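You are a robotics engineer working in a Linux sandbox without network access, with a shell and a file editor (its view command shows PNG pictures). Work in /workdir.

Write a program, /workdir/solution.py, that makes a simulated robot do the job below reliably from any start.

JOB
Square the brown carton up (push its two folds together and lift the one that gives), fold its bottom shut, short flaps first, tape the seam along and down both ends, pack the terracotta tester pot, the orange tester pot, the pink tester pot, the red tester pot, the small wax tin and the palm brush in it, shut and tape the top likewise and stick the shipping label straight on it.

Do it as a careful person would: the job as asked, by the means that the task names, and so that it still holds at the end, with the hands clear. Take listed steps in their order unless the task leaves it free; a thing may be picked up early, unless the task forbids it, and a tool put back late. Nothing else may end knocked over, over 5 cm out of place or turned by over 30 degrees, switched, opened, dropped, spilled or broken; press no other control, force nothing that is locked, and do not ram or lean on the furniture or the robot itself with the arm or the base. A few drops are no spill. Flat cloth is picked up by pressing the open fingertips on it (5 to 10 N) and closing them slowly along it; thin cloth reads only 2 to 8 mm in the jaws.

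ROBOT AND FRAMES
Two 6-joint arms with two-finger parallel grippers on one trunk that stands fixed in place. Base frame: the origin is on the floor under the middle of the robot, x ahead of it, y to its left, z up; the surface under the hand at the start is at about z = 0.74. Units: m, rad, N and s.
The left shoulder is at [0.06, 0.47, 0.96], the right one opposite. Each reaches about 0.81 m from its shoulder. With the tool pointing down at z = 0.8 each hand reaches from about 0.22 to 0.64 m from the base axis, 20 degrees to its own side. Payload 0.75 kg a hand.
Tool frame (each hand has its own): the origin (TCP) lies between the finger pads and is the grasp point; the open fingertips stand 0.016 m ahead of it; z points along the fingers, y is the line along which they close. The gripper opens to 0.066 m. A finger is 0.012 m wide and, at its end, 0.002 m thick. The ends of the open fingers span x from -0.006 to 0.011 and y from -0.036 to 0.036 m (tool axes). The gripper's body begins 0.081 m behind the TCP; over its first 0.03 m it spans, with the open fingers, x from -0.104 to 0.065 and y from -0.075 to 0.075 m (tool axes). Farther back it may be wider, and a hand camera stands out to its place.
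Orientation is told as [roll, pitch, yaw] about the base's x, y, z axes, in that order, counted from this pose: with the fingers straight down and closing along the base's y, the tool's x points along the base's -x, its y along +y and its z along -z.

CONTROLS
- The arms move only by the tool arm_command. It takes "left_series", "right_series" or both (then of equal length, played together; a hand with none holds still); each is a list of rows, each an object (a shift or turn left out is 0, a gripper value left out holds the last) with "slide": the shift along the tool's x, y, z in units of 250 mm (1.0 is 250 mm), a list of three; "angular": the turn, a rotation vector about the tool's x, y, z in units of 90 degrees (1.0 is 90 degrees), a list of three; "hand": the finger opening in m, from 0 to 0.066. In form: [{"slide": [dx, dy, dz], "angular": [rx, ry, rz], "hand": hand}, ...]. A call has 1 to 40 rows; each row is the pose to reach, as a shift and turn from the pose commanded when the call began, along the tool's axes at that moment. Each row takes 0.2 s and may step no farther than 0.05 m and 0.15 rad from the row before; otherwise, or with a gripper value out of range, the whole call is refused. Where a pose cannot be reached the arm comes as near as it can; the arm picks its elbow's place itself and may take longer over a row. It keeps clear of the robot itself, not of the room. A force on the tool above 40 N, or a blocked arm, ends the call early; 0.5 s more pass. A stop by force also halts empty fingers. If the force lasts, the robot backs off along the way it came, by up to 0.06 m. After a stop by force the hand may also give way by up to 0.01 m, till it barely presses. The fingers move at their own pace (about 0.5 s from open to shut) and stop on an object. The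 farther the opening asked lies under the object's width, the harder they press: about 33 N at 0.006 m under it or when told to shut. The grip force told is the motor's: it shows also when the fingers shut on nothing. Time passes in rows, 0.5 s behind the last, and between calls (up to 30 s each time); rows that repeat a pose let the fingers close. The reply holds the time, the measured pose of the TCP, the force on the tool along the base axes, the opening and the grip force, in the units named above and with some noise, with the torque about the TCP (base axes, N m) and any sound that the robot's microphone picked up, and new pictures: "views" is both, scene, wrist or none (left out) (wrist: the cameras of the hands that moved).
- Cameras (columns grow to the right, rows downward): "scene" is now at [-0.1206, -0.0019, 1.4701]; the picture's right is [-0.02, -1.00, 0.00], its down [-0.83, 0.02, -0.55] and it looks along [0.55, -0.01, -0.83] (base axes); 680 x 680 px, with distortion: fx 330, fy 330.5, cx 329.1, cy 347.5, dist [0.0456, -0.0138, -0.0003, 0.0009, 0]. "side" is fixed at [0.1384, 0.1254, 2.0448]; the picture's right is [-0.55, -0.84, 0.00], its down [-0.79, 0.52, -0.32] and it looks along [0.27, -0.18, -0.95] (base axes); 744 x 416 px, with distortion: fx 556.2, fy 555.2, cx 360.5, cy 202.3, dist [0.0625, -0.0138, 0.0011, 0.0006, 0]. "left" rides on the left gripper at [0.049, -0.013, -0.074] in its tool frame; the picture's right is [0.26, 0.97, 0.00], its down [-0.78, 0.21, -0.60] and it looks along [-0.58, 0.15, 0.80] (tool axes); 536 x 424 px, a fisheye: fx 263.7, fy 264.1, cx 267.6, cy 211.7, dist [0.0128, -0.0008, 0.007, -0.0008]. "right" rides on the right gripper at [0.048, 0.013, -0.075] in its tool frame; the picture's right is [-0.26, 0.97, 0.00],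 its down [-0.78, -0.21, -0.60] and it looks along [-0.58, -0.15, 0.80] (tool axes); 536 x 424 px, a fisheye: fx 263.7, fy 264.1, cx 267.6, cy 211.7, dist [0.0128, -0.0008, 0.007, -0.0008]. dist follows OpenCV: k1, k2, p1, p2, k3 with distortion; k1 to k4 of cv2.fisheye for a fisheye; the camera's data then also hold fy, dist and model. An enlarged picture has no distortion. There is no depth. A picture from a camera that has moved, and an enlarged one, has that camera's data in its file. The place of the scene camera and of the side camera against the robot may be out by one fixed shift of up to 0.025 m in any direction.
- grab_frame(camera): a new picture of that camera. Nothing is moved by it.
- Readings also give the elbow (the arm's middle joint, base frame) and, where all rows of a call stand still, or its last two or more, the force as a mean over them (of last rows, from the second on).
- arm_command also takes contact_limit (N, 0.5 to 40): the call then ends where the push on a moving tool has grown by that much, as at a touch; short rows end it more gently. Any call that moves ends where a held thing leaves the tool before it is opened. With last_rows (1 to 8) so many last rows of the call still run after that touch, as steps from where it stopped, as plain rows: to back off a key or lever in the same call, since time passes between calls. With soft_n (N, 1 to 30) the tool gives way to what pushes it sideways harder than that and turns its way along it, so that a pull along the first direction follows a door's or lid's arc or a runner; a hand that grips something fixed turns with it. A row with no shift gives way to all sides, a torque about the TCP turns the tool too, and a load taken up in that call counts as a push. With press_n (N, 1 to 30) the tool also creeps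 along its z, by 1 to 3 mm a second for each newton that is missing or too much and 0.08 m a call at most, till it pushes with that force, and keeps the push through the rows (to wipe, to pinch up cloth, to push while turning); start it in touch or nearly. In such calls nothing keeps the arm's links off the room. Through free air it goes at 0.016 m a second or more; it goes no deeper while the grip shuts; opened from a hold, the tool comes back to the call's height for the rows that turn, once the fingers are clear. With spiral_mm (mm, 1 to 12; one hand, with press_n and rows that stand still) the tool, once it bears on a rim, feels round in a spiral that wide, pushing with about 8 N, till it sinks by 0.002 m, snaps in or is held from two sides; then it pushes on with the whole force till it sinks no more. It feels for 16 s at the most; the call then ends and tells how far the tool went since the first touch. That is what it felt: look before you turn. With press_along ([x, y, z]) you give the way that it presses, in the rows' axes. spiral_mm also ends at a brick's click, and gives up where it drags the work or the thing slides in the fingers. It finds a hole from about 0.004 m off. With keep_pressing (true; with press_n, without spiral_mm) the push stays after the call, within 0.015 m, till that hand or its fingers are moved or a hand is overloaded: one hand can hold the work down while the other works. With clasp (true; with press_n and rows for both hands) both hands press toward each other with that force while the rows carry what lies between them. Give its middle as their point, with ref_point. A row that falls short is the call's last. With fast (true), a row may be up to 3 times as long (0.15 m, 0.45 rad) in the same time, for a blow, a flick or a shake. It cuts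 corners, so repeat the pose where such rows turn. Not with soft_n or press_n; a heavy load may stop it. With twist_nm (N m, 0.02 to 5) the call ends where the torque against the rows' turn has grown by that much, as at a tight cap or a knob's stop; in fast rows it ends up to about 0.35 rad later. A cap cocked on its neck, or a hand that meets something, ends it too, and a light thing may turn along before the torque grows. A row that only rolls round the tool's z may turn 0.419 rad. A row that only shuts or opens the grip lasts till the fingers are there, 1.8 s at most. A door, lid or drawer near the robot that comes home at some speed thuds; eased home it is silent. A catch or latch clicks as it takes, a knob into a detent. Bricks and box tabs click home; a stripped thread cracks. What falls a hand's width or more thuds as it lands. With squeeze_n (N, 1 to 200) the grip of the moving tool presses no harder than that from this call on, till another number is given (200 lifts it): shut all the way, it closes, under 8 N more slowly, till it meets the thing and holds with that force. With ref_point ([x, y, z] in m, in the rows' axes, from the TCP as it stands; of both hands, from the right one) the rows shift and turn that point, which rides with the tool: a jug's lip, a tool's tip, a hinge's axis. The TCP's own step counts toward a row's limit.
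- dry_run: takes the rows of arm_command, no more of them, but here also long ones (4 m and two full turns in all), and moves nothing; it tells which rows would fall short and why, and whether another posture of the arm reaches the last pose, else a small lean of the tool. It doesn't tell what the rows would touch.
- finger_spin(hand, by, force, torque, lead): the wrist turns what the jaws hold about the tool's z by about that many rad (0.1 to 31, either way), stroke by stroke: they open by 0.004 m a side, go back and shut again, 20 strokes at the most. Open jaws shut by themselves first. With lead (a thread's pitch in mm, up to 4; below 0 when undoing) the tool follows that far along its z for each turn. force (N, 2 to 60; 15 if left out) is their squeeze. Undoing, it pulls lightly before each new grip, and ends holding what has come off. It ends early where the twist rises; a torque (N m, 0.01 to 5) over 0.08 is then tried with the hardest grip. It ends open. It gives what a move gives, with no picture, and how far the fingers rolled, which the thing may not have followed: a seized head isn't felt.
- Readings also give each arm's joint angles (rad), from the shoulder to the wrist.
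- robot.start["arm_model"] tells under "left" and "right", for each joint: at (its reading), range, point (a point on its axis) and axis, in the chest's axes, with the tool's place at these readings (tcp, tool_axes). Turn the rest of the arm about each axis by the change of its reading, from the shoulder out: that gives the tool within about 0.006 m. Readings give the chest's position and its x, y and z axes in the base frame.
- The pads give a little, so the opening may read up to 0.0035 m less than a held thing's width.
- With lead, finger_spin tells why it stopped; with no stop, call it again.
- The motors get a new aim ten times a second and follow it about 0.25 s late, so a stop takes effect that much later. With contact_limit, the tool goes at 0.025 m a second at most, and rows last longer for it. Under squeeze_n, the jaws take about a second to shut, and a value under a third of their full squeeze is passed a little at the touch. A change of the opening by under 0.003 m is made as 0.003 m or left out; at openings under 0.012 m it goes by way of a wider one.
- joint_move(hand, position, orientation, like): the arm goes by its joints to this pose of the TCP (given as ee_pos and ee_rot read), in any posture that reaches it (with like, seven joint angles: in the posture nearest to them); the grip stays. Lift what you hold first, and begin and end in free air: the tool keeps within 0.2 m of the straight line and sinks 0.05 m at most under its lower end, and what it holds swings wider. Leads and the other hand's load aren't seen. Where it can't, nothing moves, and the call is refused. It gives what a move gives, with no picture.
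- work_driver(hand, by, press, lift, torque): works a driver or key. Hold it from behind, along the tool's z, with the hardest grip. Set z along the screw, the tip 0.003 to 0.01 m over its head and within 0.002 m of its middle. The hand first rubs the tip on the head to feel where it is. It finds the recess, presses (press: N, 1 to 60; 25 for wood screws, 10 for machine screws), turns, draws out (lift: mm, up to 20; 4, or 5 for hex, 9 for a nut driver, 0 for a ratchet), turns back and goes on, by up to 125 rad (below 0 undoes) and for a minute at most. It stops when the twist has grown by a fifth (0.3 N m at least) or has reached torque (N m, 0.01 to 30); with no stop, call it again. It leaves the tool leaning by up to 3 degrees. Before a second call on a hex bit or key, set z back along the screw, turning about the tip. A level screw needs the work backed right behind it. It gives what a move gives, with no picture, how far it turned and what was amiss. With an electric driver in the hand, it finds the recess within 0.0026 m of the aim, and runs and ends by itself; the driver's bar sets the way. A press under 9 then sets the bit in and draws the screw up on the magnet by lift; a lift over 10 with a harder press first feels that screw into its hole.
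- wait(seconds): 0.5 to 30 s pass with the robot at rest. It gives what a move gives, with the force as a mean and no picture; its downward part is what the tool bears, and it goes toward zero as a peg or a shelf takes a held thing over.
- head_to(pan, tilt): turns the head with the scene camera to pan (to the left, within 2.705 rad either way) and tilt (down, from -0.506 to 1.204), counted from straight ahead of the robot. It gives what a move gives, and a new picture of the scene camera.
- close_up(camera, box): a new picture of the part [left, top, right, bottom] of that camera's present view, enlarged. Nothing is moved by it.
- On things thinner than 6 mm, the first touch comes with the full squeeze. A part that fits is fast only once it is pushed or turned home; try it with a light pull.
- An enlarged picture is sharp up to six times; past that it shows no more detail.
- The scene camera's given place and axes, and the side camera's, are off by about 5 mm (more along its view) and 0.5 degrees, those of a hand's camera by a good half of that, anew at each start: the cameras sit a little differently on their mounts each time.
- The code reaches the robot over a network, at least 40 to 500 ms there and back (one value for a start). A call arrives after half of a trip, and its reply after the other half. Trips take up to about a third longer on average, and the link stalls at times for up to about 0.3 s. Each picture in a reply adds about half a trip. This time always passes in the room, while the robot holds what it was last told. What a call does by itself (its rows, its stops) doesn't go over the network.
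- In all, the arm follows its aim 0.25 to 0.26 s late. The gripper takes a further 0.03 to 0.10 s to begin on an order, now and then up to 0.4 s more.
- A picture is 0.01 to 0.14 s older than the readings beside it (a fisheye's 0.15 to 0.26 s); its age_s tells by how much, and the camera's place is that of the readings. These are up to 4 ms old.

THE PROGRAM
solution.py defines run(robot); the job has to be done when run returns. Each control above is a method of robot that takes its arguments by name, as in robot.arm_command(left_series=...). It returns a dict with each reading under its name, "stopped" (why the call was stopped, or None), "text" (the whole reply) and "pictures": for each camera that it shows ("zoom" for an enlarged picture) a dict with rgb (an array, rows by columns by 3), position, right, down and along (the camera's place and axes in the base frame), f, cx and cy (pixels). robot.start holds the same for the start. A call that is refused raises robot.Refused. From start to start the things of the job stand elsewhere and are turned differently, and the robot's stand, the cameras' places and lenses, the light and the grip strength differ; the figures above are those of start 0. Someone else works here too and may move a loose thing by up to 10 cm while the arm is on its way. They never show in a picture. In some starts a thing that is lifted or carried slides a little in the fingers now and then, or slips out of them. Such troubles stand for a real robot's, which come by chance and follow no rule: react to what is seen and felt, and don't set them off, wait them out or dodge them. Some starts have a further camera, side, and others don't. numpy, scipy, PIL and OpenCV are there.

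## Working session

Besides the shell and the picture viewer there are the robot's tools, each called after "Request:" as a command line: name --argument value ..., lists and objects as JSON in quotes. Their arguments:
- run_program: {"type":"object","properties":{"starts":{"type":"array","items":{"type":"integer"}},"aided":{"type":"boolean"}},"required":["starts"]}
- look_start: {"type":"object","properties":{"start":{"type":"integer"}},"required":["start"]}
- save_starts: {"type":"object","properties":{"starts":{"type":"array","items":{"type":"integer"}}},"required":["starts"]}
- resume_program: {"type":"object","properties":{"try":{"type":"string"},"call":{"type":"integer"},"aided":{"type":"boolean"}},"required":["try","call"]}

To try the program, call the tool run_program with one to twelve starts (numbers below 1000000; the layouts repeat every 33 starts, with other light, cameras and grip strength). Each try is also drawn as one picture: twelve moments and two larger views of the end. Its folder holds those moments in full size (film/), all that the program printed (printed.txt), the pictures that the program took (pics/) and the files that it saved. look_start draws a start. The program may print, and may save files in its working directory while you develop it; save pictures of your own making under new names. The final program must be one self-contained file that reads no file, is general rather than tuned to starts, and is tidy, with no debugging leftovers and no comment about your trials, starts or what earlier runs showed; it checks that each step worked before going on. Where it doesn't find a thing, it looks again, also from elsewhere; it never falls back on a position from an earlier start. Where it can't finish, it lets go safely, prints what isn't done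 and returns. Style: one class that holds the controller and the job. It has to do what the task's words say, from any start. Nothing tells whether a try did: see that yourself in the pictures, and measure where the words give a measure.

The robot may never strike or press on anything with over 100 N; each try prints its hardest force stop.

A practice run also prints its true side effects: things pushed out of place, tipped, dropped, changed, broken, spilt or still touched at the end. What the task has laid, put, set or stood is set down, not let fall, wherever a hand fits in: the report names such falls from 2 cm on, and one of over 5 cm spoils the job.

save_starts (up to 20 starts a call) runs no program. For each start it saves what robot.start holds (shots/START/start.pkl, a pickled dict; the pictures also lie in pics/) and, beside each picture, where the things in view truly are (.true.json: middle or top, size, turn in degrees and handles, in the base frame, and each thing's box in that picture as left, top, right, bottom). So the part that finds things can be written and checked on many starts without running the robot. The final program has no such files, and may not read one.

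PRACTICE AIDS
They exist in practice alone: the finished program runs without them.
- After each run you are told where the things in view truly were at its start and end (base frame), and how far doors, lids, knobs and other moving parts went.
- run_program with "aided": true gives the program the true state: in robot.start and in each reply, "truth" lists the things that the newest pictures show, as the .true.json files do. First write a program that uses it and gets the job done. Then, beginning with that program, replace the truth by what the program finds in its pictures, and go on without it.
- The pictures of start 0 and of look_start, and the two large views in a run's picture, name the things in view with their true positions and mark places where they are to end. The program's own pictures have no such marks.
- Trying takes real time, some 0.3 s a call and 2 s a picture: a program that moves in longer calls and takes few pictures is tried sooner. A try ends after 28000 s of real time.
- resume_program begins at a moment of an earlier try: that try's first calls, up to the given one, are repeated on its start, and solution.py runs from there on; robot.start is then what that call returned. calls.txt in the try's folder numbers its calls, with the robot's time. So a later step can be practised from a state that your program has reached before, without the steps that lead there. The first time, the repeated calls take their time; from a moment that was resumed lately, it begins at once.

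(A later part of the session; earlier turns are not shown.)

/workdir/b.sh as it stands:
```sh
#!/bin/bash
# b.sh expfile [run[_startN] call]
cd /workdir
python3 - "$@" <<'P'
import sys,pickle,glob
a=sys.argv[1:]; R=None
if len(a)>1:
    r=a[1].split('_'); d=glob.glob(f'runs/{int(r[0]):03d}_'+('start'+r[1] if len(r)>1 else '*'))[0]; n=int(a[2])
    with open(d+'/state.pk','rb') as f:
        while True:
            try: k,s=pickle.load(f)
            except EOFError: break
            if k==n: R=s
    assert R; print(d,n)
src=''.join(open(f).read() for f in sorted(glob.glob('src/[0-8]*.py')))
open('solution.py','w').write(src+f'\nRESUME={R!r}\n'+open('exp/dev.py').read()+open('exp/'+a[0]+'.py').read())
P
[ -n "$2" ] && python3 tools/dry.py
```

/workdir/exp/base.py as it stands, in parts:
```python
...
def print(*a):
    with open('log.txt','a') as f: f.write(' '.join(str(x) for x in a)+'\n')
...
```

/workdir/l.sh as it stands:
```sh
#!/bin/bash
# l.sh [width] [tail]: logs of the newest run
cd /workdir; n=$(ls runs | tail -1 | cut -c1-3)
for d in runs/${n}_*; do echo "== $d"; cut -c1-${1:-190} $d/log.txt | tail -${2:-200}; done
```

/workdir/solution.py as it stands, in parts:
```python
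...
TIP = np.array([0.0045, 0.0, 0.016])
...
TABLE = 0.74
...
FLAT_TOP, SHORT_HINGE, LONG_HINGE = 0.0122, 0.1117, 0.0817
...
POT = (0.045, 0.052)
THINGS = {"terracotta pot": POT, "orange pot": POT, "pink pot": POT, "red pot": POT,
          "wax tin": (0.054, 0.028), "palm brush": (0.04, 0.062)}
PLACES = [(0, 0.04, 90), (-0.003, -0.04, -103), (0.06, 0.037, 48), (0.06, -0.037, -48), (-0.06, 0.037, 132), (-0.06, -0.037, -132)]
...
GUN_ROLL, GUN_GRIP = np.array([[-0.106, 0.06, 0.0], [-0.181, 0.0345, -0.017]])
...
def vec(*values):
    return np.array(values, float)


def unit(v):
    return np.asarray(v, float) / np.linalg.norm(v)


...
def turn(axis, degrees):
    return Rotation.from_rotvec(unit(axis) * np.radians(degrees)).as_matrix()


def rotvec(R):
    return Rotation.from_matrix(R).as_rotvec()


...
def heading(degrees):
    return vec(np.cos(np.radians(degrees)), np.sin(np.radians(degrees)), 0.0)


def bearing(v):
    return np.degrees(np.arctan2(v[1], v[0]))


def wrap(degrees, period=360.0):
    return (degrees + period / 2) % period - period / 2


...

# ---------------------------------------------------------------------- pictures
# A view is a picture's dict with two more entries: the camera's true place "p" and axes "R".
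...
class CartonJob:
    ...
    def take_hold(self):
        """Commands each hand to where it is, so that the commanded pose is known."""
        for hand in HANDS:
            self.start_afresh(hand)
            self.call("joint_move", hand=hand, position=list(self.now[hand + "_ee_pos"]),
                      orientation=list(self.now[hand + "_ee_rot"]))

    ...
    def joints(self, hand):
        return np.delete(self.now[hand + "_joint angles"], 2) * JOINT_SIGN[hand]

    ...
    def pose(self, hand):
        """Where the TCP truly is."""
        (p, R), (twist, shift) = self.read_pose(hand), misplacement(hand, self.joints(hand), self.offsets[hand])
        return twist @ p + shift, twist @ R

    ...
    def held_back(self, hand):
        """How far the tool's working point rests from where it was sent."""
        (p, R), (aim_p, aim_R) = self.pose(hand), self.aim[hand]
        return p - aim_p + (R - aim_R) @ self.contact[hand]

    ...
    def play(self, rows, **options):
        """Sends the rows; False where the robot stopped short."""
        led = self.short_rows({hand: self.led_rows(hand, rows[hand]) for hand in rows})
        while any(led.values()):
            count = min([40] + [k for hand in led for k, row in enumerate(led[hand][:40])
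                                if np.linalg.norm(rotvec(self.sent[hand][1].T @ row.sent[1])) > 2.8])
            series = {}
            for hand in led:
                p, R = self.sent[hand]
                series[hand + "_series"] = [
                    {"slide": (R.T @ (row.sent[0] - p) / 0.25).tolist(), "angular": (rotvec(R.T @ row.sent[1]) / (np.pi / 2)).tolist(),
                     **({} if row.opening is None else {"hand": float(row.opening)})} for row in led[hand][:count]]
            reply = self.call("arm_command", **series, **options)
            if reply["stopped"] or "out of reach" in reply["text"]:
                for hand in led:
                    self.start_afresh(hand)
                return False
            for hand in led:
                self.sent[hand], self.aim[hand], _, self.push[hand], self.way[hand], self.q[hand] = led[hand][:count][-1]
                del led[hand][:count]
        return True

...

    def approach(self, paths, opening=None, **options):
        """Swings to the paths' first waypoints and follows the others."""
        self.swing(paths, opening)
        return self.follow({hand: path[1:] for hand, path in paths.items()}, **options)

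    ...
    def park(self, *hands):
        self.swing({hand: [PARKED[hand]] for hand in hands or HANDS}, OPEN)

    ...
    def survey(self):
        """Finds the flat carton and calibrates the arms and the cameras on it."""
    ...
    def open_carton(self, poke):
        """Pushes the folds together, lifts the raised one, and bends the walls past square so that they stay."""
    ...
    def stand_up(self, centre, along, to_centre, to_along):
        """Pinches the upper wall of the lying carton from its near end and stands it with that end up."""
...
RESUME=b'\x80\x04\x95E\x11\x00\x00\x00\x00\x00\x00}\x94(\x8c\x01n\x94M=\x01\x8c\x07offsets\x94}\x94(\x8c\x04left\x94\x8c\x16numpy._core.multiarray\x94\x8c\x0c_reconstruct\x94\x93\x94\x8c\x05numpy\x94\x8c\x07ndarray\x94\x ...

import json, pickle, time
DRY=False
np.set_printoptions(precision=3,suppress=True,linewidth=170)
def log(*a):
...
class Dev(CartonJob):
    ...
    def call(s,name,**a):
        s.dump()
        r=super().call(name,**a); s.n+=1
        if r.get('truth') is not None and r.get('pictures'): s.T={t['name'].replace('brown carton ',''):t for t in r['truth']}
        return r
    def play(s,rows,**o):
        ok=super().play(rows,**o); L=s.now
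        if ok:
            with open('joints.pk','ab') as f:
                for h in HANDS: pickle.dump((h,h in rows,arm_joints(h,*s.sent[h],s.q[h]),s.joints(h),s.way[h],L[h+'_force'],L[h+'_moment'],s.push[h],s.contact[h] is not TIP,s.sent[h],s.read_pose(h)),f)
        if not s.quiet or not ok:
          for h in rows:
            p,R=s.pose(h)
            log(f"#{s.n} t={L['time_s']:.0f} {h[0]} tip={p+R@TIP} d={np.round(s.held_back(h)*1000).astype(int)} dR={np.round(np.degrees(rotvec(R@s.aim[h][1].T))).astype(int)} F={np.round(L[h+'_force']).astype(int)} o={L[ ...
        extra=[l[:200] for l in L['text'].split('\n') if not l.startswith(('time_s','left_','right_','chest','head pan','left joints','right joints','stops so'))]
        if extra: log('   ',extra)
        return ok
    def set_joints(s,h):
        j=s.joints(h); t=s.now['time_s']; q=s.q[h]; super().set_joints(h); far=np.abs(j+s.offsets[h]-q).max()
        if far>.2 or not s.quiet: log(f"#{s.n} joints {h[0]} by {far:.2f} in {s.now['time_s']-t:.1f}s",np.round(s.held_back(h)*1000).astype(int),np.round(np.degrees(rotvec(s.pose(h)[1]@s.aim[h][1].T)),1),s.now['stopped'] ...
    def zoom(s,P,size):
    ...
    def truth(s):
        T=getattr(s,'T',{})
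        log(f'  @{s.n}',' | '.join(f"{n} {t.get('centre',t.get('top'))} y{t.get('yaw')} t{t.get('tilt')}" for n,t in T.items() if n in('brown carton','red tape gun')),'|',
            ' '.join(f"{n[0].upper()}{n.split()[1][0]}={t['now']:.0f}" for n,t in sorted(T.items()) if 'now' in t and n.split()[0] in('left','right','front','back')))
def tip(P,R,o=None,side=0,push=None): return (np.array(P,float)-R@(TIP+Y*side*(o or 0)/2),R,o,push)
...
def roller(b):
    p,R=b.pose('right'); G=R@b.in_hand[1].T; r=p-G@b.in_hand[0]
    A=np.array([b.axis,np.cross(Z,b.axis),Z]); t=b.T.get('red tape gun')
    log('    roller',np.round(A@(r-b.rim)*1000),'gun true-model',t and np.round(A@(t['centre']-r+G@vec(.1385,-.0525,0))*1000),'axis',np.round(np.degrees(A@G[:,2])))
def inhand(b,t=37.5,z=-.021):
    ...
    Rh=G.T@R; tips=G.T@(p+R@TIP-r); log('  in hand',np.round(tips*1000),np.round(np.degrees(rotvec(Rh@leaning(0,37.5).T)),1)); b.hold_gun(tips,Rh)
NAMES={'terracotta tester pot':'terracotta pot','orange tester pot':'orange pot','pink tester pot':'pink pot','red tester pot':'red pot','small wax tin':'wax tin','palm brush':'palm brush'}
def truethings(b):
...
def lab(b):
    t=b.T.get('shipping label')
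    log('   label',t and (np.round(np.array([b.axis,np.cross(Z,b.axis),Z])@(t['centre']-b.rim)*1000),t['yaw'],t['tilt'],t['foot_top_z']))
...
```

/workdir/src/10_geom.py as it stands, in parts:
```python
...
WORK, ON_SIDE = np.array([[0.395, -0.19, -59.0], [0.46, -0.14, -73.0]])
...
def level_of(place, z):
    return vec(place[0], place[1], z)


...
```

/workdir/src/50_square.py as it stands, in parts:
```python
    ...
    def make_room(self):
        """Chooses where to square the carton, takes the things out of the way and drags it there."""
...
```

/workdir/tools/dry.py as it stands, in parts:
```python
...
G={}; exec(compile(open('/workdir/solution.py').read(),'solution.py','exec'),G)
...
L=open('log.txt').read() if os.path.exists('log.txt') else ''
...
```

```bash
cd /workdir && cp exp/dev.py tmp/dev_v1.py && cat > exp/dev.py <<'E'

import json, pickle, time
DRY=False
np.set_printoptions(precision=3,suppress=True,linewidth=170)
def log(*a):
    with open('log.txt','a') as f: f.write(' '.join(str(x) for x in a)+'\n')
def mm(v): return np.round(np.asarray(v,float)*1000).astype(int)
NAMES={'terracotta tester pot':'terracotta pot','orange tester pot':'orange pot','pink tester pot':'pink pot','red tester pot':'red pot','small wax tin':'wax tin','palm brush':'palm brush'}
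class Dev(CartonJob):
    SKIP=('robot','now','T','watch','follow','approach','roll')
    watch=None; quiet=True; rolling=False
    def follow(s,*a,**k):
        r=super().follow(*a,**k)
        if s.watch: s.zoom(*s.watch)
        if s.rolling and 'right' in a[0]: roller(s)
        return r
    def __init__(s,robot):
        s.n=0; s.T={}; s.t0=time.time()
        super().__init__(robot)
        if RESUME:
            d=pickle.loads(RESUME); s.__dict__.update(d); s.quiet=True; s.rolling=False; s.t0=time.time()
    def dump(s):
        d={k:v for k,v in s.__dict__.items() if k not in s.SKIP}
        def strip(v):
            if isinstance(v,dict): return {k:(strip(x) if k!='rgb' else np.zeros(x.shape[:2]+(0,),np.uint8)) for k,x in v.items() if k!='smooth'}
            return v
        with open('state.pk','ab') as f: pickle.dump((s.n,pickle.dumps(strip(d))),f)
    def call(s,name,**a):
        s.dump(); h=len(s.heard)
        r=super().call(name,**a); s.n+=1
        if r.get('truth') is not None and r.get('pictures'):
            s.T={t['name'].replace('brown carton ',''):t for t in r['truth']}
            with open('truth.pk','ab') as f: pickle.dump((s.n,s.T),f)
        if name=='arm_command':
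            extra=[l[:160] for l in r['text'].split('\n') if not l.startswith(('time_s','left_','right_','chest','head pan','left joints','right joints','stops so','heard'))]
            if extra: log(f'   #{s.n}',extra)
        if s.heard[h:] and (not s.quiet or set(s.heard[h:])-{'rip'}): log(f'   #{s.n} heard',s.heard[h:])
        return r
    def state(s,h):
        p,R=s.pose(h); L=s.now
        log(f"#{s.n} t={L['time_s']:.0f} {h[0]} tip={p+R@TIP} d={mm(s.held_back(h))} dR={np.round(np.degrees(rotvec(R@s.aim[h][1].T))).astype(int)} F={np.round(L[h+'_force']).astype(int)} o={L[h+'_opening']*1000:.1f} g={L[h+'_grasp_force']:.0f}")
    def play(s,rows,**o):
        super().play(rows,**o)
        if not s.quiet:
            for h in rows: s.state(h)
    def set_joints(s,h):
        j=s.joints(h); t=s.now['time_s']; q=s.q[h]; super().set_joints(h); far=np.abs(j+s.offsets[h]-q).max()
        if far>.2 or s.now['stopped']: log(f"#{s.n} joints {h[0]} by {far:.2f} in {s.now['time_s']-t:.1f}s",mm(s.held_back(h)),s.now['stopped'] or '')
    def zoom(s,P,size):
        v=s.look_close(np.array(P,float),size); s.truth(); return v
    def truth(s):
        T=s.T
        if T: log(f'  @{s.n}',' | '.join(f"{n} {t.get('centre',t.get('top'))} y{t.get('yaw')} t{t.get('tilt')}" for n,t in T.items() if n in('brown carton','red tape gun')),'|',
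            ' '.join(f"{n[0].upper()}{n.split()[1][0]}={t['now']:.0f}" for n,t in sorted(T.items()) if 'now' in t and n.split()[0] in('left','right','front','back')))
    def find_flat(s):
        v=super().find_flat(); t=trueflat(s); log(f'  #{s.n} flat',s.flat,'' if t is None else ('err',mm((s.flat-t)[:2]).tolist(),round(wrap(s.flat[2]-t[2]),1))); return v
    def find_gun(s):
        super().find_gun(); t=truegun(s); log(f'  #{s.n} gun',s.gun,'' if t is None else ('err',mm((s.gun-t)[:2]).tolist(),round(wrap(s.gun[2]-t[2]),1)))
    def find_label(s):
        super().find_label(); t=s.T.get('shipping label'); log(f'  #{s.n} label',s.label,'' if t is None else ('err',mm(s.label[:2]-t['centre'][:2]).tolist(),round(wrap(s.label[2]-t['yaw'],90),1)))
    def look_close(s,*a):
        v=super().look_close(*a); s.TT={**getattr(s,'TT',{}),**{NAMES[k]:t for k,t in s.T.items() if k in NAMES}}; return v
    def find_things(s,*a):
        super().find_things(*a); log(f'  #{s.n} things',' '.join(f"{n[:3]}{mm(p[:2]).tolist()}"+(f"e{mm(p[:2]-s.TT[n]['centre'][:2]).tolist()}" if n in s.TT else '') for n,p in s.things.items()).replace(', ',','))
    def find_box(s,*a,**k):
        try: r=super().find_box(*a,**k)
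        except RuntimeError: s.truth(); raise
        log(f'  #{s.n} box',s.rim,round(bearing(s.axis),1),'skew %.1f'%r[0],np.round(r[1]).astype(int),boxerr(s,k.get('lying'))); s.truth(); return r
def traced(name):
    def f(s,*a,**k):
        log(f"#{s.n} t={s.now['time_s']:.0f} real={time.time()-s.t0:.0f} > {name}",*[x if isinstance(x,(str,int,float)) else np.round(x,3) for x in a if isinstance(x,(str,int,float)) or getattr(x,'ndim',0)==1])
        try: return getattr(CartonJob,name)(s,*a,**k)
        except RuntimeError as e: log(f'#{s.n} !! {name}:',e); raise
    return f
for _n in 'survey make_room pick put drag_flat open_carton stand_up lay_down fold_short_flaps fold_long_flaps hold_seam take_gun start_strip finish_strip put_gun_back let_go take_label lay_label rub_label'.split():
    if hasattr(CartonJob,_n): setattr(Dev,_n,traced(_n))
def run(robot):
    b=Dev(robot)
    try: script(b)
    except Exception:
        import traceback; log('\n'.join(l for l in traceback.format_exc().split('\n') if 'solution.py' in l or l[:1].isalpha())[-500:])
    b.dump(); log(f"end #{b.n} t={b.now['time_s']:.0f} real={time.time()-b.t0:.0f}")
def trueflat(b):
    if 'brown carton' in b.T: t=b.T['brown carton']; c=vec(*t['centre'][:2],.74)
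    elif 'inside' in b.T: t=b.T['inside']; c=vec(*t['top'][:2],.74)+0.045*heading(t['yaw']+90)
    else: return
    yaw=t['yaw']
    ax=[v['axis'] for k,v in b.T.items() if k.endswith('wall')]
    if ax: yaw=yaw+wrap(bearing(ax[0])+90-yaw,180)
    return vec(*(c+.08*heading(yaw))[:2],yaw)
def truegun(b):
    t=b.T.get('red tape gun')
    if t: return vec(*(vec(*t['centre'])+turn(Z,t['yaw'])@(vec(.1385,-.0525,0)+GUN_GRIP))[:2],t['yaw'])
def boxerr(b,lying):
    T=b.T; F={k:t for k,t in T.items() if k.endswith(' flap')}
    Lg=[t for k,t in F.items() if k.startswith(('front','back'))]
    if not Lg: return ''
    e=unit(vec(*Lg[0]['axis'][:2],0)); e=e if e@b.axis>0 else -e; m=np.cross(Z,e); est=[]
    for k,t in F.items():
        p=vec(*t['pivot']); d=p-b.rim; long=k.startswith(('front','back'))
        if lying: est.append(p-m*np.sign(d@m)*(.051 if long else .047)-(0 if long else e*SHORT_HINGE*np.sign(d@e)))
        elif abs(d[2])<.03: est.append(p-m*LONG_HINGE*np.sign(d@m) if long else p-e*SHORT_HINGE*np.sign(d@e)+.004*Z)
    return est and ('err(along,across,up)',mm(np.array([e,m,Z])@(b.rim-np.mean(est,axis=0))).tolist(),round(bearing(b.axis)-bearing(e),1),len(est))
def roller(b):
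    p,R=b.pose('right'); G=R@b.in_hand[1].T; r=p-G@b.in_hand[0]
    A=np.array([b.axis,np.cross(Z,b.axis),Z]); t=b.T.get('red tape gun')
    log('    roller',mm(A@(r-b.rim)),'gun true-model',t and mm(A@(t['centre']-r+G@vec(.1385,-.0525,0))),'axis',np.round(np.degrees(A@G[:,2])))
def truethings(b):
    for k,n in NAMES.items():
        if k in b.T: log('    ',n,b.T[k]['centre'],b.T[k].get('tilt'))
E
cat > exp/e55.py <<'E'
def script(b):
    b.take_hold(); b.survey(); t=trueflat(b); log('  cal',b.counts,mm((b.flat-t)[:2]),round(b.flat[2]-t[2],1),'mount',mm(b.mounts['scene']))
    b.find_gun(); b.find_label(); b.make_room()
    b.open_carton(0.009); b.find_box([0]*4,0,lying=True)
    b.stand_up(b.rim,b.axis,level_of(WORK,TABLE+.131),heading(WORK[2]))
    b.park(); b.rim,b.axis=level_of(WORK,.922),heading(WORK[2]); b.find_box([0]*4,0)
E
./b.sh e55; python3 -c "
import ast;ast.parse(open('/workdir/solution.py').read())"
```

```text
(no output)
```

Request:
run_program --starts '[1,4,8,12]' --aided true

```text
start 1: the program ran to its end; ended at 148 s after 74 calls; force stops 0; side effects: none; picture: runs/078_start1/film.png
truly, at the start (base frame, m): brown carton middle [0.419, -0.204, 0.742], turned -86.0 degrees; terracotta tester pot middle [0.334, -0.029, 0.766], turned -31.0 degrees; brown carton inside top [0.374, -0.207, 0.823], turned -86.0 degrees; orange tester pot middle [0.353, 0.105, 0.766], turned -20.0 degrees; pink tester pot middle [0.303, 0.196, 0.766], turned -135.0 degrees; red tester pot middle [0.539, 0.071, 0.766], turned 92.0 degrees; small wax tin middle [0.429, 0.147, 0.754], turned 89.0 degrees; palm brush middle [0.451, -0.007, 0.771], turned -180.0 degrees; shipping label middle [0.631, 0.092, 0.815], turned -74.0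 degrees; brown carton left bottom flap middle [0.33, -0.18, 0.748], turned to 0.0 degrees (shut 90.0, open 0.0); brown carton front bottom flap middle [0.328, -0.21, 0.742], turned to 0.0 degrees (shut 90.0, open 0.0); brown carton left wall middle [0.417, -0.174, 0.748], turned to 2.0 degrees (shut 90.0, open 0.0); brown carton back bottom flap middle [0.338, -0.37, 0.751], turned to 0.0 degrees (shut 90.0, open 0.0); brown carton left top flap middle [0.504, -0.168, 0.748], turned to 0.0 degrees (shut 90.0, open 0.0); brown carton front top flap middle [0.51, -0.198, 0.742], turned to 0.0 degrees (shut 90.0, open 0.0); brown carton back wall middle [0.43, -0.364, 0.751], turned to 178.0 degrees (shut 90.0, open 0.0)
truly, at the end (base frame, m): brown carton middle [0.419, -0.204, 0.742], turned -86.0 degrees; terracotta tester pot middle [0.334, -0.029, 0.766], turned -31.0 degrees; brown carton inside top [0.374, -0.207, 0.823], turned -86.0 degrees; orange tester pot middle [0.353, 0.105, 0.766], turned -20.0 degrees; pink tester pot middle [0.303, 0.196, 0.766], turned -135.0 degrees; red tester pot middle [0.539, 0.071, 0.766], turned 92.0 degrees; small wax tin middle [0.429, 0.147, 0.754], turned 89.0 degrees; palm brush middle [0.451, -0.007, 0.771], turned -180.0 degrees; shipping label middle [0.631, 0.092, 0.815], turned -74.0 degrees; brown carton left bottom flap middle [0.33, -0.18, 0.748], turned to 0.0 degrees (shut 90.0, open 0.0); brown carton left wall middle [0.417, -0.174, 0.748], turned to 2.0 degrees (shut 90.0, open 0.0); brown carton front bottom flap middle [0.328, -0.21, 0.742], turned to 0.0 degrees (shut 90.0, open 0.0); brown carton left top flap middle [0.504, -0.168, 0.748], turned to 0.0 degrees (shut 90.0, open 0.0); brown carton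 front top flap middle [0.51, -0.198, 0.742], turned to 0.0 degrees (shut 90.0, open 0.0); brown carton right bottom flap middle [0.344, -0.4, 0.745], turned to -0.0 degrees (shut 90.0, open 0.0); brown carton back bottom flap middle [0.338, -0.37, 0.751], turned to 0.0 degrees (shut 90.0, open 0.0)
truly, parts that move: brown carton left bottom flap turns from 90 (shut) to 0 (open) degrees: 0 at the start, 0 to 0 on the way, 0 at the end; brown carton front bottom flap turns from 90 (shut) to 0 (open) degrees: 0 at the start, 0 to 0 on the way, 0 at the end; brown carton left wall turns from 90 (shut) to 0 (open) degrees: 2 at the start, 2 to 2 on the way, 2 at the end; brown carton back bottom flap turns from 90 (shut) to 0 (open) degrees: 0 at the start, 0 to 0 on the way, 0 at the end; brown carton left top flap turns from 90 (shut) to 0 (open) degrees: 0 at the start, 0 to 0 on the way, 0 at the end; brown carton front top flap turns from 90 (shut) to 0 (open) degrees: 0 at the start, 0 to 0 on the way, 0 at the end; brown carton back wall turns from 90 (shut) to 0 (open) degrees: 178 at the start, 178 to 178 on the way, 178 at the end; brown carton back top flap turns from 90 (shut) to 0 (open) degrees: 0 at the start, 0 to 0 on the way, 0 at the end

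start 4: the program ran to its end; ended at 213 s after 92 calls; force stops 0; side effects: none; picture: runs/078_start4/film.png
truly, at the start (base frame, m): terracotta tester pot middle [0.456, 0.105, 0.766], turned -129.0 degrees; brown carton inside top [0.481, -0.133, 0.823], turned -130.0 degrees; orange tester pot middle [0.364, 0.097, 0.766], turned 123.0 degrees; pink tester pot middle [0.471, 0.18, 0.766], turned 92.0 degrees; red tester pot middle [0.384, 0.18, 0.766], turned 179.0 degrees; small wax tin middle [0.573, 0.18, 0.754], turned 83.0 degrees; palm brush middle [0.558, 0.081, 0.771], turned -86.0 degrees; shipping label middle [0.672, 0.127, 0.815], turned -72.0 degrees; brown carton back bottom flap middle [0.343, -0.226, 0.751], turned to 0.0 degrees (shut 90.0, open 0.0); brown carton right bottom flap middle [0.327, -0.252, 0.745], turned to -0.0 degrees (shut 90.0, open 0.0); brown carton front bottom flap middle [0.445, -0.103, 0.742], turned to 0.0 degrees (shut 90.0, open 0.0); brown carton left bottom flap middle [0.467, -0.082, 0.748], turned to 0.0 degrees (shut 90.0, open 0.0); brown carton back wall middle [0.414, -0.285, 0.751], turned to 178.0 degrees (shut 90.0, open 0.0); brown carton left wall middle [0.535, -0.138, 0.748], turned to 2.0 degrees (shut 90.0, open 0.0); brown carton back top flap middle [0.484, -0.343, 0.751], turned to 0.0 degrees (shut 90.0, open 0.0); brown carton front top flap middle [0.586, -0.22, 0.742], turned to 0.0 degrees (shut 90.0, open 0.0)
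truly, at the end (base frame, m): brown carton middle [0.405, -0.12, 0.742], turned -87.0 degrees; terracotta tester pot middle [0.456, 0.105, 0.766], turned -129.0 degrees; brown carton inside top [0.36, -0.123, 0.823], turned -87.0 degrees; orange tester pot middle [0.364, 0.097, 0.766], turned 123.0 degrees; pink tester pot middle [0.471, 0.18, 0.766], turned 92.0 degrees; red tester pot middle [0.384, 0.18, 0.766], turned 179.0 degrees; small wax tin middle [0.573, 0.18, 0.754], turned 83.0 degrees; palm brush middle [0.558, 0.081, 0.771], turned -86.0 degrees; shipping label middle [0.672, 0.127, 0.815], turned -72.0 degrees; brown carton right bottom flap middle [0.327, -0.315, 0.745], turned to -0.0 degrees (shut 90.0, open 0.0); spindle middle [0.415, -0.765, 0.808], turned -90.0 degrees; brown carton back bottom flap middle [0.322, -0.285, 0.751], turned to 0.0 degrees (shut 90.0, open 0.0); red tape gun middle [0.545, -0.519, 0.769], turned 7.0 degrees; brown carton back wall middle [0.413, -0.28, 0.751], turned to 178.0 degrees (shut 90.0, open 0.0); spindle middle [0.415, -0.825, 0.808], turned -90.0 degrees; brown carton back top flap middle [0.504, -0.275, 0.751], turned to 0.0 degrees (shut 90.0, open 0.0)
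truly, parts that move: brown carton back bottom flap turns from 90 (shut) to 0 (open) degrees: 0 at the start, 0 to 0 on the way, 0 at the end; brown carton right bottom flap turns from 90 (shut) to 0 (open) degrees: -0 at the start, -0 to -0 on the way, -0 at the end; brown carton front bottom flap turns from 90 (shut) to 0 (open) degrees: 0 at the start, 0 to 0 on the way, 0 at the end; brown carton left bottom flap turns from 90 (shut) to 0 (open) degrees: 0 at the start, 0 to 0 on the way, 0 at the end; brown carton back wall turns from 90 (shut) to 0 (open) degrees: 178 at the start, 178 to 178 on the way, 178 at the end; brown carton left wall turns from 90 (shut) to 0 (open) degrees: 2 at the start, 2 to 2 on the way, 2 at the end; brown carton back top flap turns from 90 (shut) to 0 (open) degrees: 0 at the start, 0 to 0 on the way, 0 at the end; brown carton front top flap turns from 90 (shut) to 0 (open) degrees: 0 at the start, 0 to 0 on the way, 0 at the end

start 8: the program ran to its end; ended at 137 s after 74 calls; force stops 0; side effects: none; picture: runs/078_start8/film.png
truly, at the start (base frame, m): brown carton middle [0.423, -0.178, 0.742], turned -87.0 degrees; terracotta tester pot middle [0.357, -0.014, 0.766], turned -96.0 degrees; brown carton inside top [0.379, -0.18, 0.823], turned -87.0 degrees; orange tester pot middle [0.559, 0.05, 0.766], turned -17.0 degrees; pink tester pot middle [0.353, 0.068, 0.766], turned 140.0 degrees; red tester pot middle [0.44, -0.002, 0.766], turned -51.0 degrees; small wax tin middle [0.604, -0.041, 0.754], turned 137.0 degrees; palm brush middle [0.394, 0.152, 0.771], turned -111.0 degrees; shipping label middle [0.662, 0.103, 0.815], turned -77.0 degrees; brown carton left bottom flap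 middle [0.334, -0.153, 0.748], turned to 0.0 degrees (shut 90.0, open 0.0); brown carton front bottom flap middle [0.332, -0.183, 0.742], turned to 0.0 degrees (shut 90.0, open 0.0); brown carton left wall middle [0.421, -0.148, 0.748], turned to 2.0 degrees (shut 90.0, open 0.0); brown carton back bottom flap middle [0.342, -0.343, 0.751], turned to 0.0 degrees (shut 90.0, open 0.0); brown carton left top flap middle [0.509, -0.143, 0.748], turned to 0.0 degrees (shut 90.0, open 0.0); brown carton back wall middle [0.433, -0.337, 0.751], turned to 178.0 degrees (shut 90.0, open 0.0); brown carton front top flap middle [0.514, -0.172, 0.742], turned to 0.0 degrees (shut 90.0, open 0.0)
truly, at the end (base frame, m): brown carton middle [0.423, -0.178, 0.742], turned -87.0 degrees; terracotta tester pot middle [0.357, -0.014, 0.766], turned -96.0 degrees; brown carton inside top [0.379, -0.18, 0.823], turned -87.0 degrees; orange tester pot middle [0.559, 0.05, 0.766], turned -17.0 degrees; pink tester pot middle [0.353, 0.068, 0.766], turned 140.0 degrees; red tester pot middle [0.44, -0.002, 0.766], turned -51.0 degrees; small wax tin middle [0.604, -0.041, 0.754], turned 137.0 degrees; palm brush middle [0.394, 0.152, 0.771], turned -111.0 degrees; shipping label middle [0.662, 0.103, 0.815], turned -77.0 degrees; brown carton left wall middle [0.421, -0.148, 0.748], turned to 2.0 degrees (shut 90.0, open 0.0); brown carton left bottom flap middle [0.334, -0.153, 0.748], turned to 0.0 degrees (shut 90.0, open 0.0); brown carton left top flap middle [0.509, -0.143, 0.748], turned to 0.0 degrees (shut 90.0, open 0.0); brown carton front bottom flap middle [0.332, -0.183, 0.742], turned to 0.0 degrees (shut 90.0, open 0.0); brown carton front top flap middle [0.514,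 -0.172, 0.742], turned to 0.0 degrees (shut 90.0, open 0.0); brown carton back wall middle [0.433, -0.337, 0.751], turned to 178.0 degrees (shut 90.0, open 0.0); brown carton back bottom flap middle [0.342, -0.343, 0.751], turned to 0.0 degrees (shut 90.0, open 0.0)
truly, parts that move: brown carton left bottom flap turns from 90 (shut) to 0 (open) degrees: 0 at the start, 0 to 0 on the way, 0 at the end; brown carton front bottom flap turns from 90 (shut) to 0 (open) degrees: 0 at the start, 0 to 0 on the way, 0 at the end; brown carton left wall turns from 90 (shut) to 0 (open) degrees: 2 at the start, 2 to 2 on the way, 2 at the end; brown carton back bottom flap turns from 90 (shut) to 0 (open) degrees: 0 at the start, 0 to 0 on the way, 0 at the end; brown carton left top flap turns from 90 (shut) to 0 (open) degrees: 0 at the start, 0 to 0 on the way, 0 at the end; brown carton back wall turns from 90 (shut) to 0 (open) degrees: 178 at the start, 178 to 178 on the way, 178 at the end; brown carton front top flap turns from 90 (shut) to 0 (open) degrees: 0 at the start, 0 to 0 on the way, 0 at the end; brown carton back top flap turns from 90 (shut) to 0 (open) degrees: 0 at the start, 0 to 0 on the way, 0 at the end

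start 12: the program ran to its end; ended at 140 s after 74 calls; force stops 0; side effects: none; picture: runs/078_start12/film.png
truly, at the start (base frame, m): brown carton middle [0.416, -0.19, 0.742], turned -51.0 degrees; terracotta tester pot middle [0.353, -0.009, 0.766], turned 14.0 degrees; brown carton inside top [0.381, -0.218, 0.823], turned -51.0 degrees; orange tester pot middle [0.311, 0.167, 0.766], turned 172.0 degrees; pink tester pot middle [0.307, 0.091, 0.766], turned -28.0 degrees; red tester pot middle [0.421, 0.057, 0.766], turned -91.0 degrees; small wax tin middle [0.395, 0.146, 0.754], turned 63.0 degrees; palm brush middle [0.504, 0.046, 0.771], turned 138.0 degrees; shipping label middle [0.638, 0.098, 0.815], turned -114.0 degrees; brown carton left bottom flap middle [0.329, -0.221, 0.748], turned to 0.0 degrees (shut 90.0, open 0.0); brown carton left wall middle [0.397, -0.167, 0.748], turned to 2.0 degrees (shut 90.0, open 0.0); brown carton front bottom flap middle [0.344, -0.247, 0.742], turned to 0.0 degrees (shut 90.0, open 0.0); brown carton left top flap middle [0.465, -0.112, 0.748], turned to 0.0 degrees (shut 90.0, open 0.0); brown carton front top flap middle [0.487, -0.134, 0.742], turned to 0.0 degrees (shut 90.0, open 0.0); label feeder middle [0.662, 0.087, 0.777], turned -114.0 degrees; brown carton back bottom flap middle [0.444, -0.372, 0.751], turned to 0.0 degrees (shut 90.0, open 0.0)
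truly, at the end (base frame, m): brown carton middle [0.416, -0.19, 0.742], turned -51.0 degrees; terracotta tester pot middle [0.353, -0.009, 0.766], turned 14.0 degrees; brown carton inside top [0.381, -0.218, 0.823], turned -51.0 degrees; orange tester pot middle [0.311, 0.167, 0.766], turned 172.0 degrees; pink tester pot middle [0.307, 0.091, 0.766], turned -28.0 degrees; red tester pot middle [0.421, 0.057, 0.766], turned -91.0 degrees; small wax tin middle [0.395, 0.146, 0.754], turned 63.0 degrees; palm brush middle [0.504, 0.046, 0.771], turned 138.0 degrees; shipping label middle [0.638, 0.098, 0.815], turned -114.0 degrees; brown carton left top flap middle [0.465, -0.112, 0.748], turned to 0.0 degrees (shut 90.0, open 0.0); brown carton left wall middle [0.397, -0.167, 0.748], turned to 2.0 degrees (shut 90.0, open 0.0); brown carton front top flap middle [0.487, -0.134, 0.742], turned to 0.0 degrees (shut 90.0, open 0.0); brown carton left bottom flap middle [0.329, -0.221, 0.748], turned to 0.0 degrees (shut 90.0, open 0.0); brown carton front bottom flap middle [0.344, -0.247, 0.742], turned to 0.0 degrees (shut 90.0, open 0.0); brown carton back bottom flap middle [0.444, -0.372, 0.751], turned to 0.0 degrees (shut 90.0, open 0.0); label feeder middle [0.662, 0.087, 0.777], turned -114.0 degrees
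truly, parts that move: brown carton left bottom flap turns from 90 (shut) to 0 (open) degrees: 0 at the start, 0 to 0 on the way, 0 at the end; brown carton left wall turns from 90 (shut) to 0 (open) degrees: 2 at the start, 2 to 2 on the way, 2 at the end; brown carton front bottom flap turns from 90 (shut) to 0 (open) degrees: 0 at the start, 0 to 0 on the way, 0 at the end; brown carton left top flap turns from 90 (shut) to 0 (open) degrees: 0 at the start, 0 to 0 on the way, 0 at the end; brown carton front top flap turns from 90 (shut) to 0 (open) degrees: 0 at the start, 0 to 0 on the way, 0 at the end; brown carton back bottom flap turns from 90 (shut) to 0 (open) degrees: 0 at the start, 0 to 0 on the way, 0 at the end; brown carton back wall turns from 90 (shut) to 0 (open) degrees: 178 at the start, 178 to 178 on the way, 178 at the end; brown carton back top flap turns from 90 (shut) to 0 (open) degrees: 0 at the start, 0 to 0 on the way, 0 at the end
```

```bash
cd /workdir && ./l.sh 210
```

```text
== runs/078_start1
#2 t=2 real=1 > survey
  #8 flat [  0.435  -0.295 -85.6  ] ('err', [10, -11], np.float64(0.4))
  #52 flat [  0.435  -0.294 -85.6  ] ('err', [10, -11], np.float64(0.4))
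  cal [123, 160, 170, 158, 147, 140, 159, 144, 144, 157, 110, 129, 105] [2 0] 0.3 mount [ -9   7 -11  -2  -1  -6]
  #55 gun [ 0.529 -0.617 28.521] ('err', [8, 6], np.float64(0.5))
  #58 label [ 0.81  -0.382 88.239] ('err', [179, -474], np.float64(-17.8))
#58 t=121 real=97 > make_room
  #59 flat [  0.427  -0.284 -85.231] ('err', [2, 0], np.float64(0.8))
  #67 things red[537,70]e[-2,-1] ter[334,-30]e[0,-1] ora[352,103]e[-1,-2] pin[301,192]e[-2,-4] wax[833,348]e[404,201] pal[448,-8]e[-3,-1]
#69 t=121 real=109 > pick left terracotta pot 0.09
#74 !! pick: the terracotta pot is not where it was
#74 !! make_room: the terracotta pot is not where it was
Traceback (most recent call last):
  File "solution.py", line 1479, in run
  File "solution.py", line 1513, in script
  File "solution.py", line 1472, in f
  File "solution.py", line 1120, in make_room
  File "solution.py", line 1075, in shift_thing
  File "solution.py", line 1472, in f
  File "solution.py", line 1033, in pick
RuntimeError: the terracotta pot is not where it was
end #74 t=147 real=116
== runs/078_start12
#2 t=2 real=1 > survey
  #8 flat [  0.473  -0.255 -51.276] ('err', [8, -3], np.float64(0.2))
  #51 flat [  0.473  -0.255 -51.226] ('err', [8, -2], np.float64(0.3))
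  cal [131, 156, 96, 96, 148, 92, 155, 155, 156, 93, 105, 150, 171] [2 3] 0.6 mount [ -4   8 -17   0  -2 -13]
  #54 gun [ 0.485 -0.609  0.168] ('err', [10, 6], np.float64(0.2))
  #57 label [ 0.81  -0.436 88.269] ('err', [172, -534], np.float64(22.3))
#57 t=118 real=96 > make_room
  #58 flat [  0.467  -0.25  -50.712] ('err', [1, 3], np.float64(0.8))
  #67 things red[420,59]e[-1,2] pin[306,91]e[-1,0] ter[353,-7]e[0,2] ora[310,167]e[-1,0] wax[714,308]e[319,162] pal[501,48]e[-3,2]
#69 t=118 real=108 > pick left terracotta pot 0.09
#74 !! pick: the terracotta pot is not where it was
#74 !! make_room: the terracotta pot is not where it was
Traceback (most recent call last):
  File "solution.py", line 1479, in run
  File "solution.py", line 1513, in script
  File "solution.py", line 1472, in f
  File "solution.py", line 1120, in make_room
  File "solution.py", line 1075, in shift_thing
  File "solution.py", line 1472, in f
  File "solution.py", line 1033, in pick
RuntimeError: the terracotta pot is not where it was
end #74 t=139 real=114
== runs/078_start4
#2 t=2 real=1 > survey
  #8 flat [   0.448   -0.214 -129.726] ('err', [-15, 9], np.float64(0.0))
  #53 flat [   0.449   -0.214 -129.846] ('err', [-15, 9], np.float64(-0.1))
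  cal [118, 95, 146, 90, 85, 112, 104, 144, 91, 137, 87, 90, 129] [-3 -2] -0.0 mount [  6 -12  15  -2   3  -8]
  #56 gun [ 0.505 -0.539  7.445] ('err', [0, 3], np.float64(0.4))
  #59 label [ 0.728 -0.232 -1.609] ('err', [56, -359], np.float64(-19.6))
#59 t=132 real=103 > make_room
  #60 flat [   0.461   -0.224 -129.404] ('err', [-3, -2], np.float64(0.3))
  #68 things ter[453,101]e[-3,-4] pin[467,176]e[-4,-4] red[381,176]e[-3,-4] ora[361,93]e[-3,-4] wax[591,266]e[18,86] pal[552,78]e[-6,-3]
  #69 flat [   0.461   -0.225 -129.393] ('err', [-3, -2], np.float64(0.3))
#69 t=132 real=115 > drag_flat [  0.399  -0.206 -72.   ]
  #77 flat [   0.419   -0.185 -109.446] ('err', [-3, -2], np.float64(0.4))
#77 t=169 real=133 > drag_flat [  0.399  -0.206 -72.   ]
  #85 flat [  0.403  -0.205 -89.693] ('err', [-5, -1], np.float64(-0.3))
#85 t=192 real=150 > drag_flat [  0.399  -0.206 -72.   ]
#92 !! make_room: the flat carton didn't follow the hand
Traceback (most recent call last):
  File "solution.py", line 1479, in run
  File "solution.py", line 1513, in script
  File "solution.py", line 1472, in f
  File "solution.py", line 1126, in make_room
RuntimeError: the flat carton didn't follow the hand
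end #92 t=212 real=164
== runs/078_start8
#2 t=2 real=1 > survey
  #8 flat [  0.426  -0.235 -86.011] ('err', [-2, 23], np.float64(0.6))
  #52 flat [  0.426  -0.235 -86.034] ('err', [-2, 23], np.float64(0.5))
  cal [116, 138, 138, 85, 153, 126, 135, 127, 133, 141, 161, 135, 145] [-1  5] 0.2 mount [ 15   1 -10   1   5  -7]
  #55 gun [ 0.449 -0.529 11.251] ('err', [3, 8], np.float64(0.3))
  #58 label [ 0.725 -0.189 -3.358] ('err', [63, -292], np.float64(-16.4))
#58 t=118 real=93 > make_room
  #59 flat [  0.425  -0.254 -85.163] ('err', [-3, 4], np.float64(1.4))
  #67 things ora[554,53]e[-5,3] pin[351,70]e[-2,2] red[437,1]e[-3,3] ter[355,-11]e[-2,3] wax[834,406]e[230,447] pal[399,-89]e[5,-241]
#69 t=118 real=103 > pick right palm brush 0.09
#74 !! pick: the palm brush is not where it was
#74 !! make_room: the palm brush is not where it was
Traceback (most recent call last):
  File "solution.py", line 1479, in run
  File "solution.py", line 1513, in script
  File "solution.py", line 1472, in f
  File "solution.py", line 1120, in make_room
  File "solution.py", line 1075, in shift_thing
  File "solution.py", line 1472, in f
  File "solution.py", line 1033, in pick
RuntimeError: the palm brush is not where it was
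end #74 t=137 real=109
```

```bash
cd /workdir && ls runs/078_start1/pics | grep png | tail -22 | tr '\n' ' '; python3 - <<'E'
import cv2,glob,numpy as np
ims=[]
for s,n in ((1,'056'),(4,'057'),(8,'056'),(12,'055')):
    f=sorted(glob.glob(f'runs/078_start{s}/pics/*zoom*.png'))
    z=[x for x in f]
    print(s,[x.split('/')[-1][:3] for x in z])
    ims.append(cv2.resize(cv2.imread(z[5]),(560,560)))
cv2.imwrite('tmp/m.png',np.vstack([np.hstack(ims[:2]),np.hstack(ims[2:])]))
E
```

```text
057_right.png 061_right.png 065_right.png 069_zoom.png 070_zoom.png 071_zoom.png 072_zoom.png 074_zoom.png 075_zoom.png 076_zoom.png 077_zoom.png 078_zoom.png 079_zoom.png 080_zoom.png 081_zoom.png 082_zoom.png 083_zoom.png 084_zoom.png 085_zoom.png 087_zoom.png 088_zoom.png 094_left.png 1 ['010', '069', '070', '071', '072', '074', '075', '076', '077', '078', '079', '080', '081', '082', '083', '084', '085', '087', '088']
4 ['009', '068', '069', '071', '072', '073', '074', '075', '076', '077', '078', '079', '080', '081', '082', '083', '085', '086', '096', '106']
8 ['009', '066', '067', '069', '070', '071', '072', '073', '074', '075', '076', '077', '078', '079', '080', '081', '082', '083', '084']
12 ['009', '067', '068', '069', '070', '072', '073', '074', '075', '076', '077', '078', '079', '080', '081', '082', '083', '084', '085', '086']
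```

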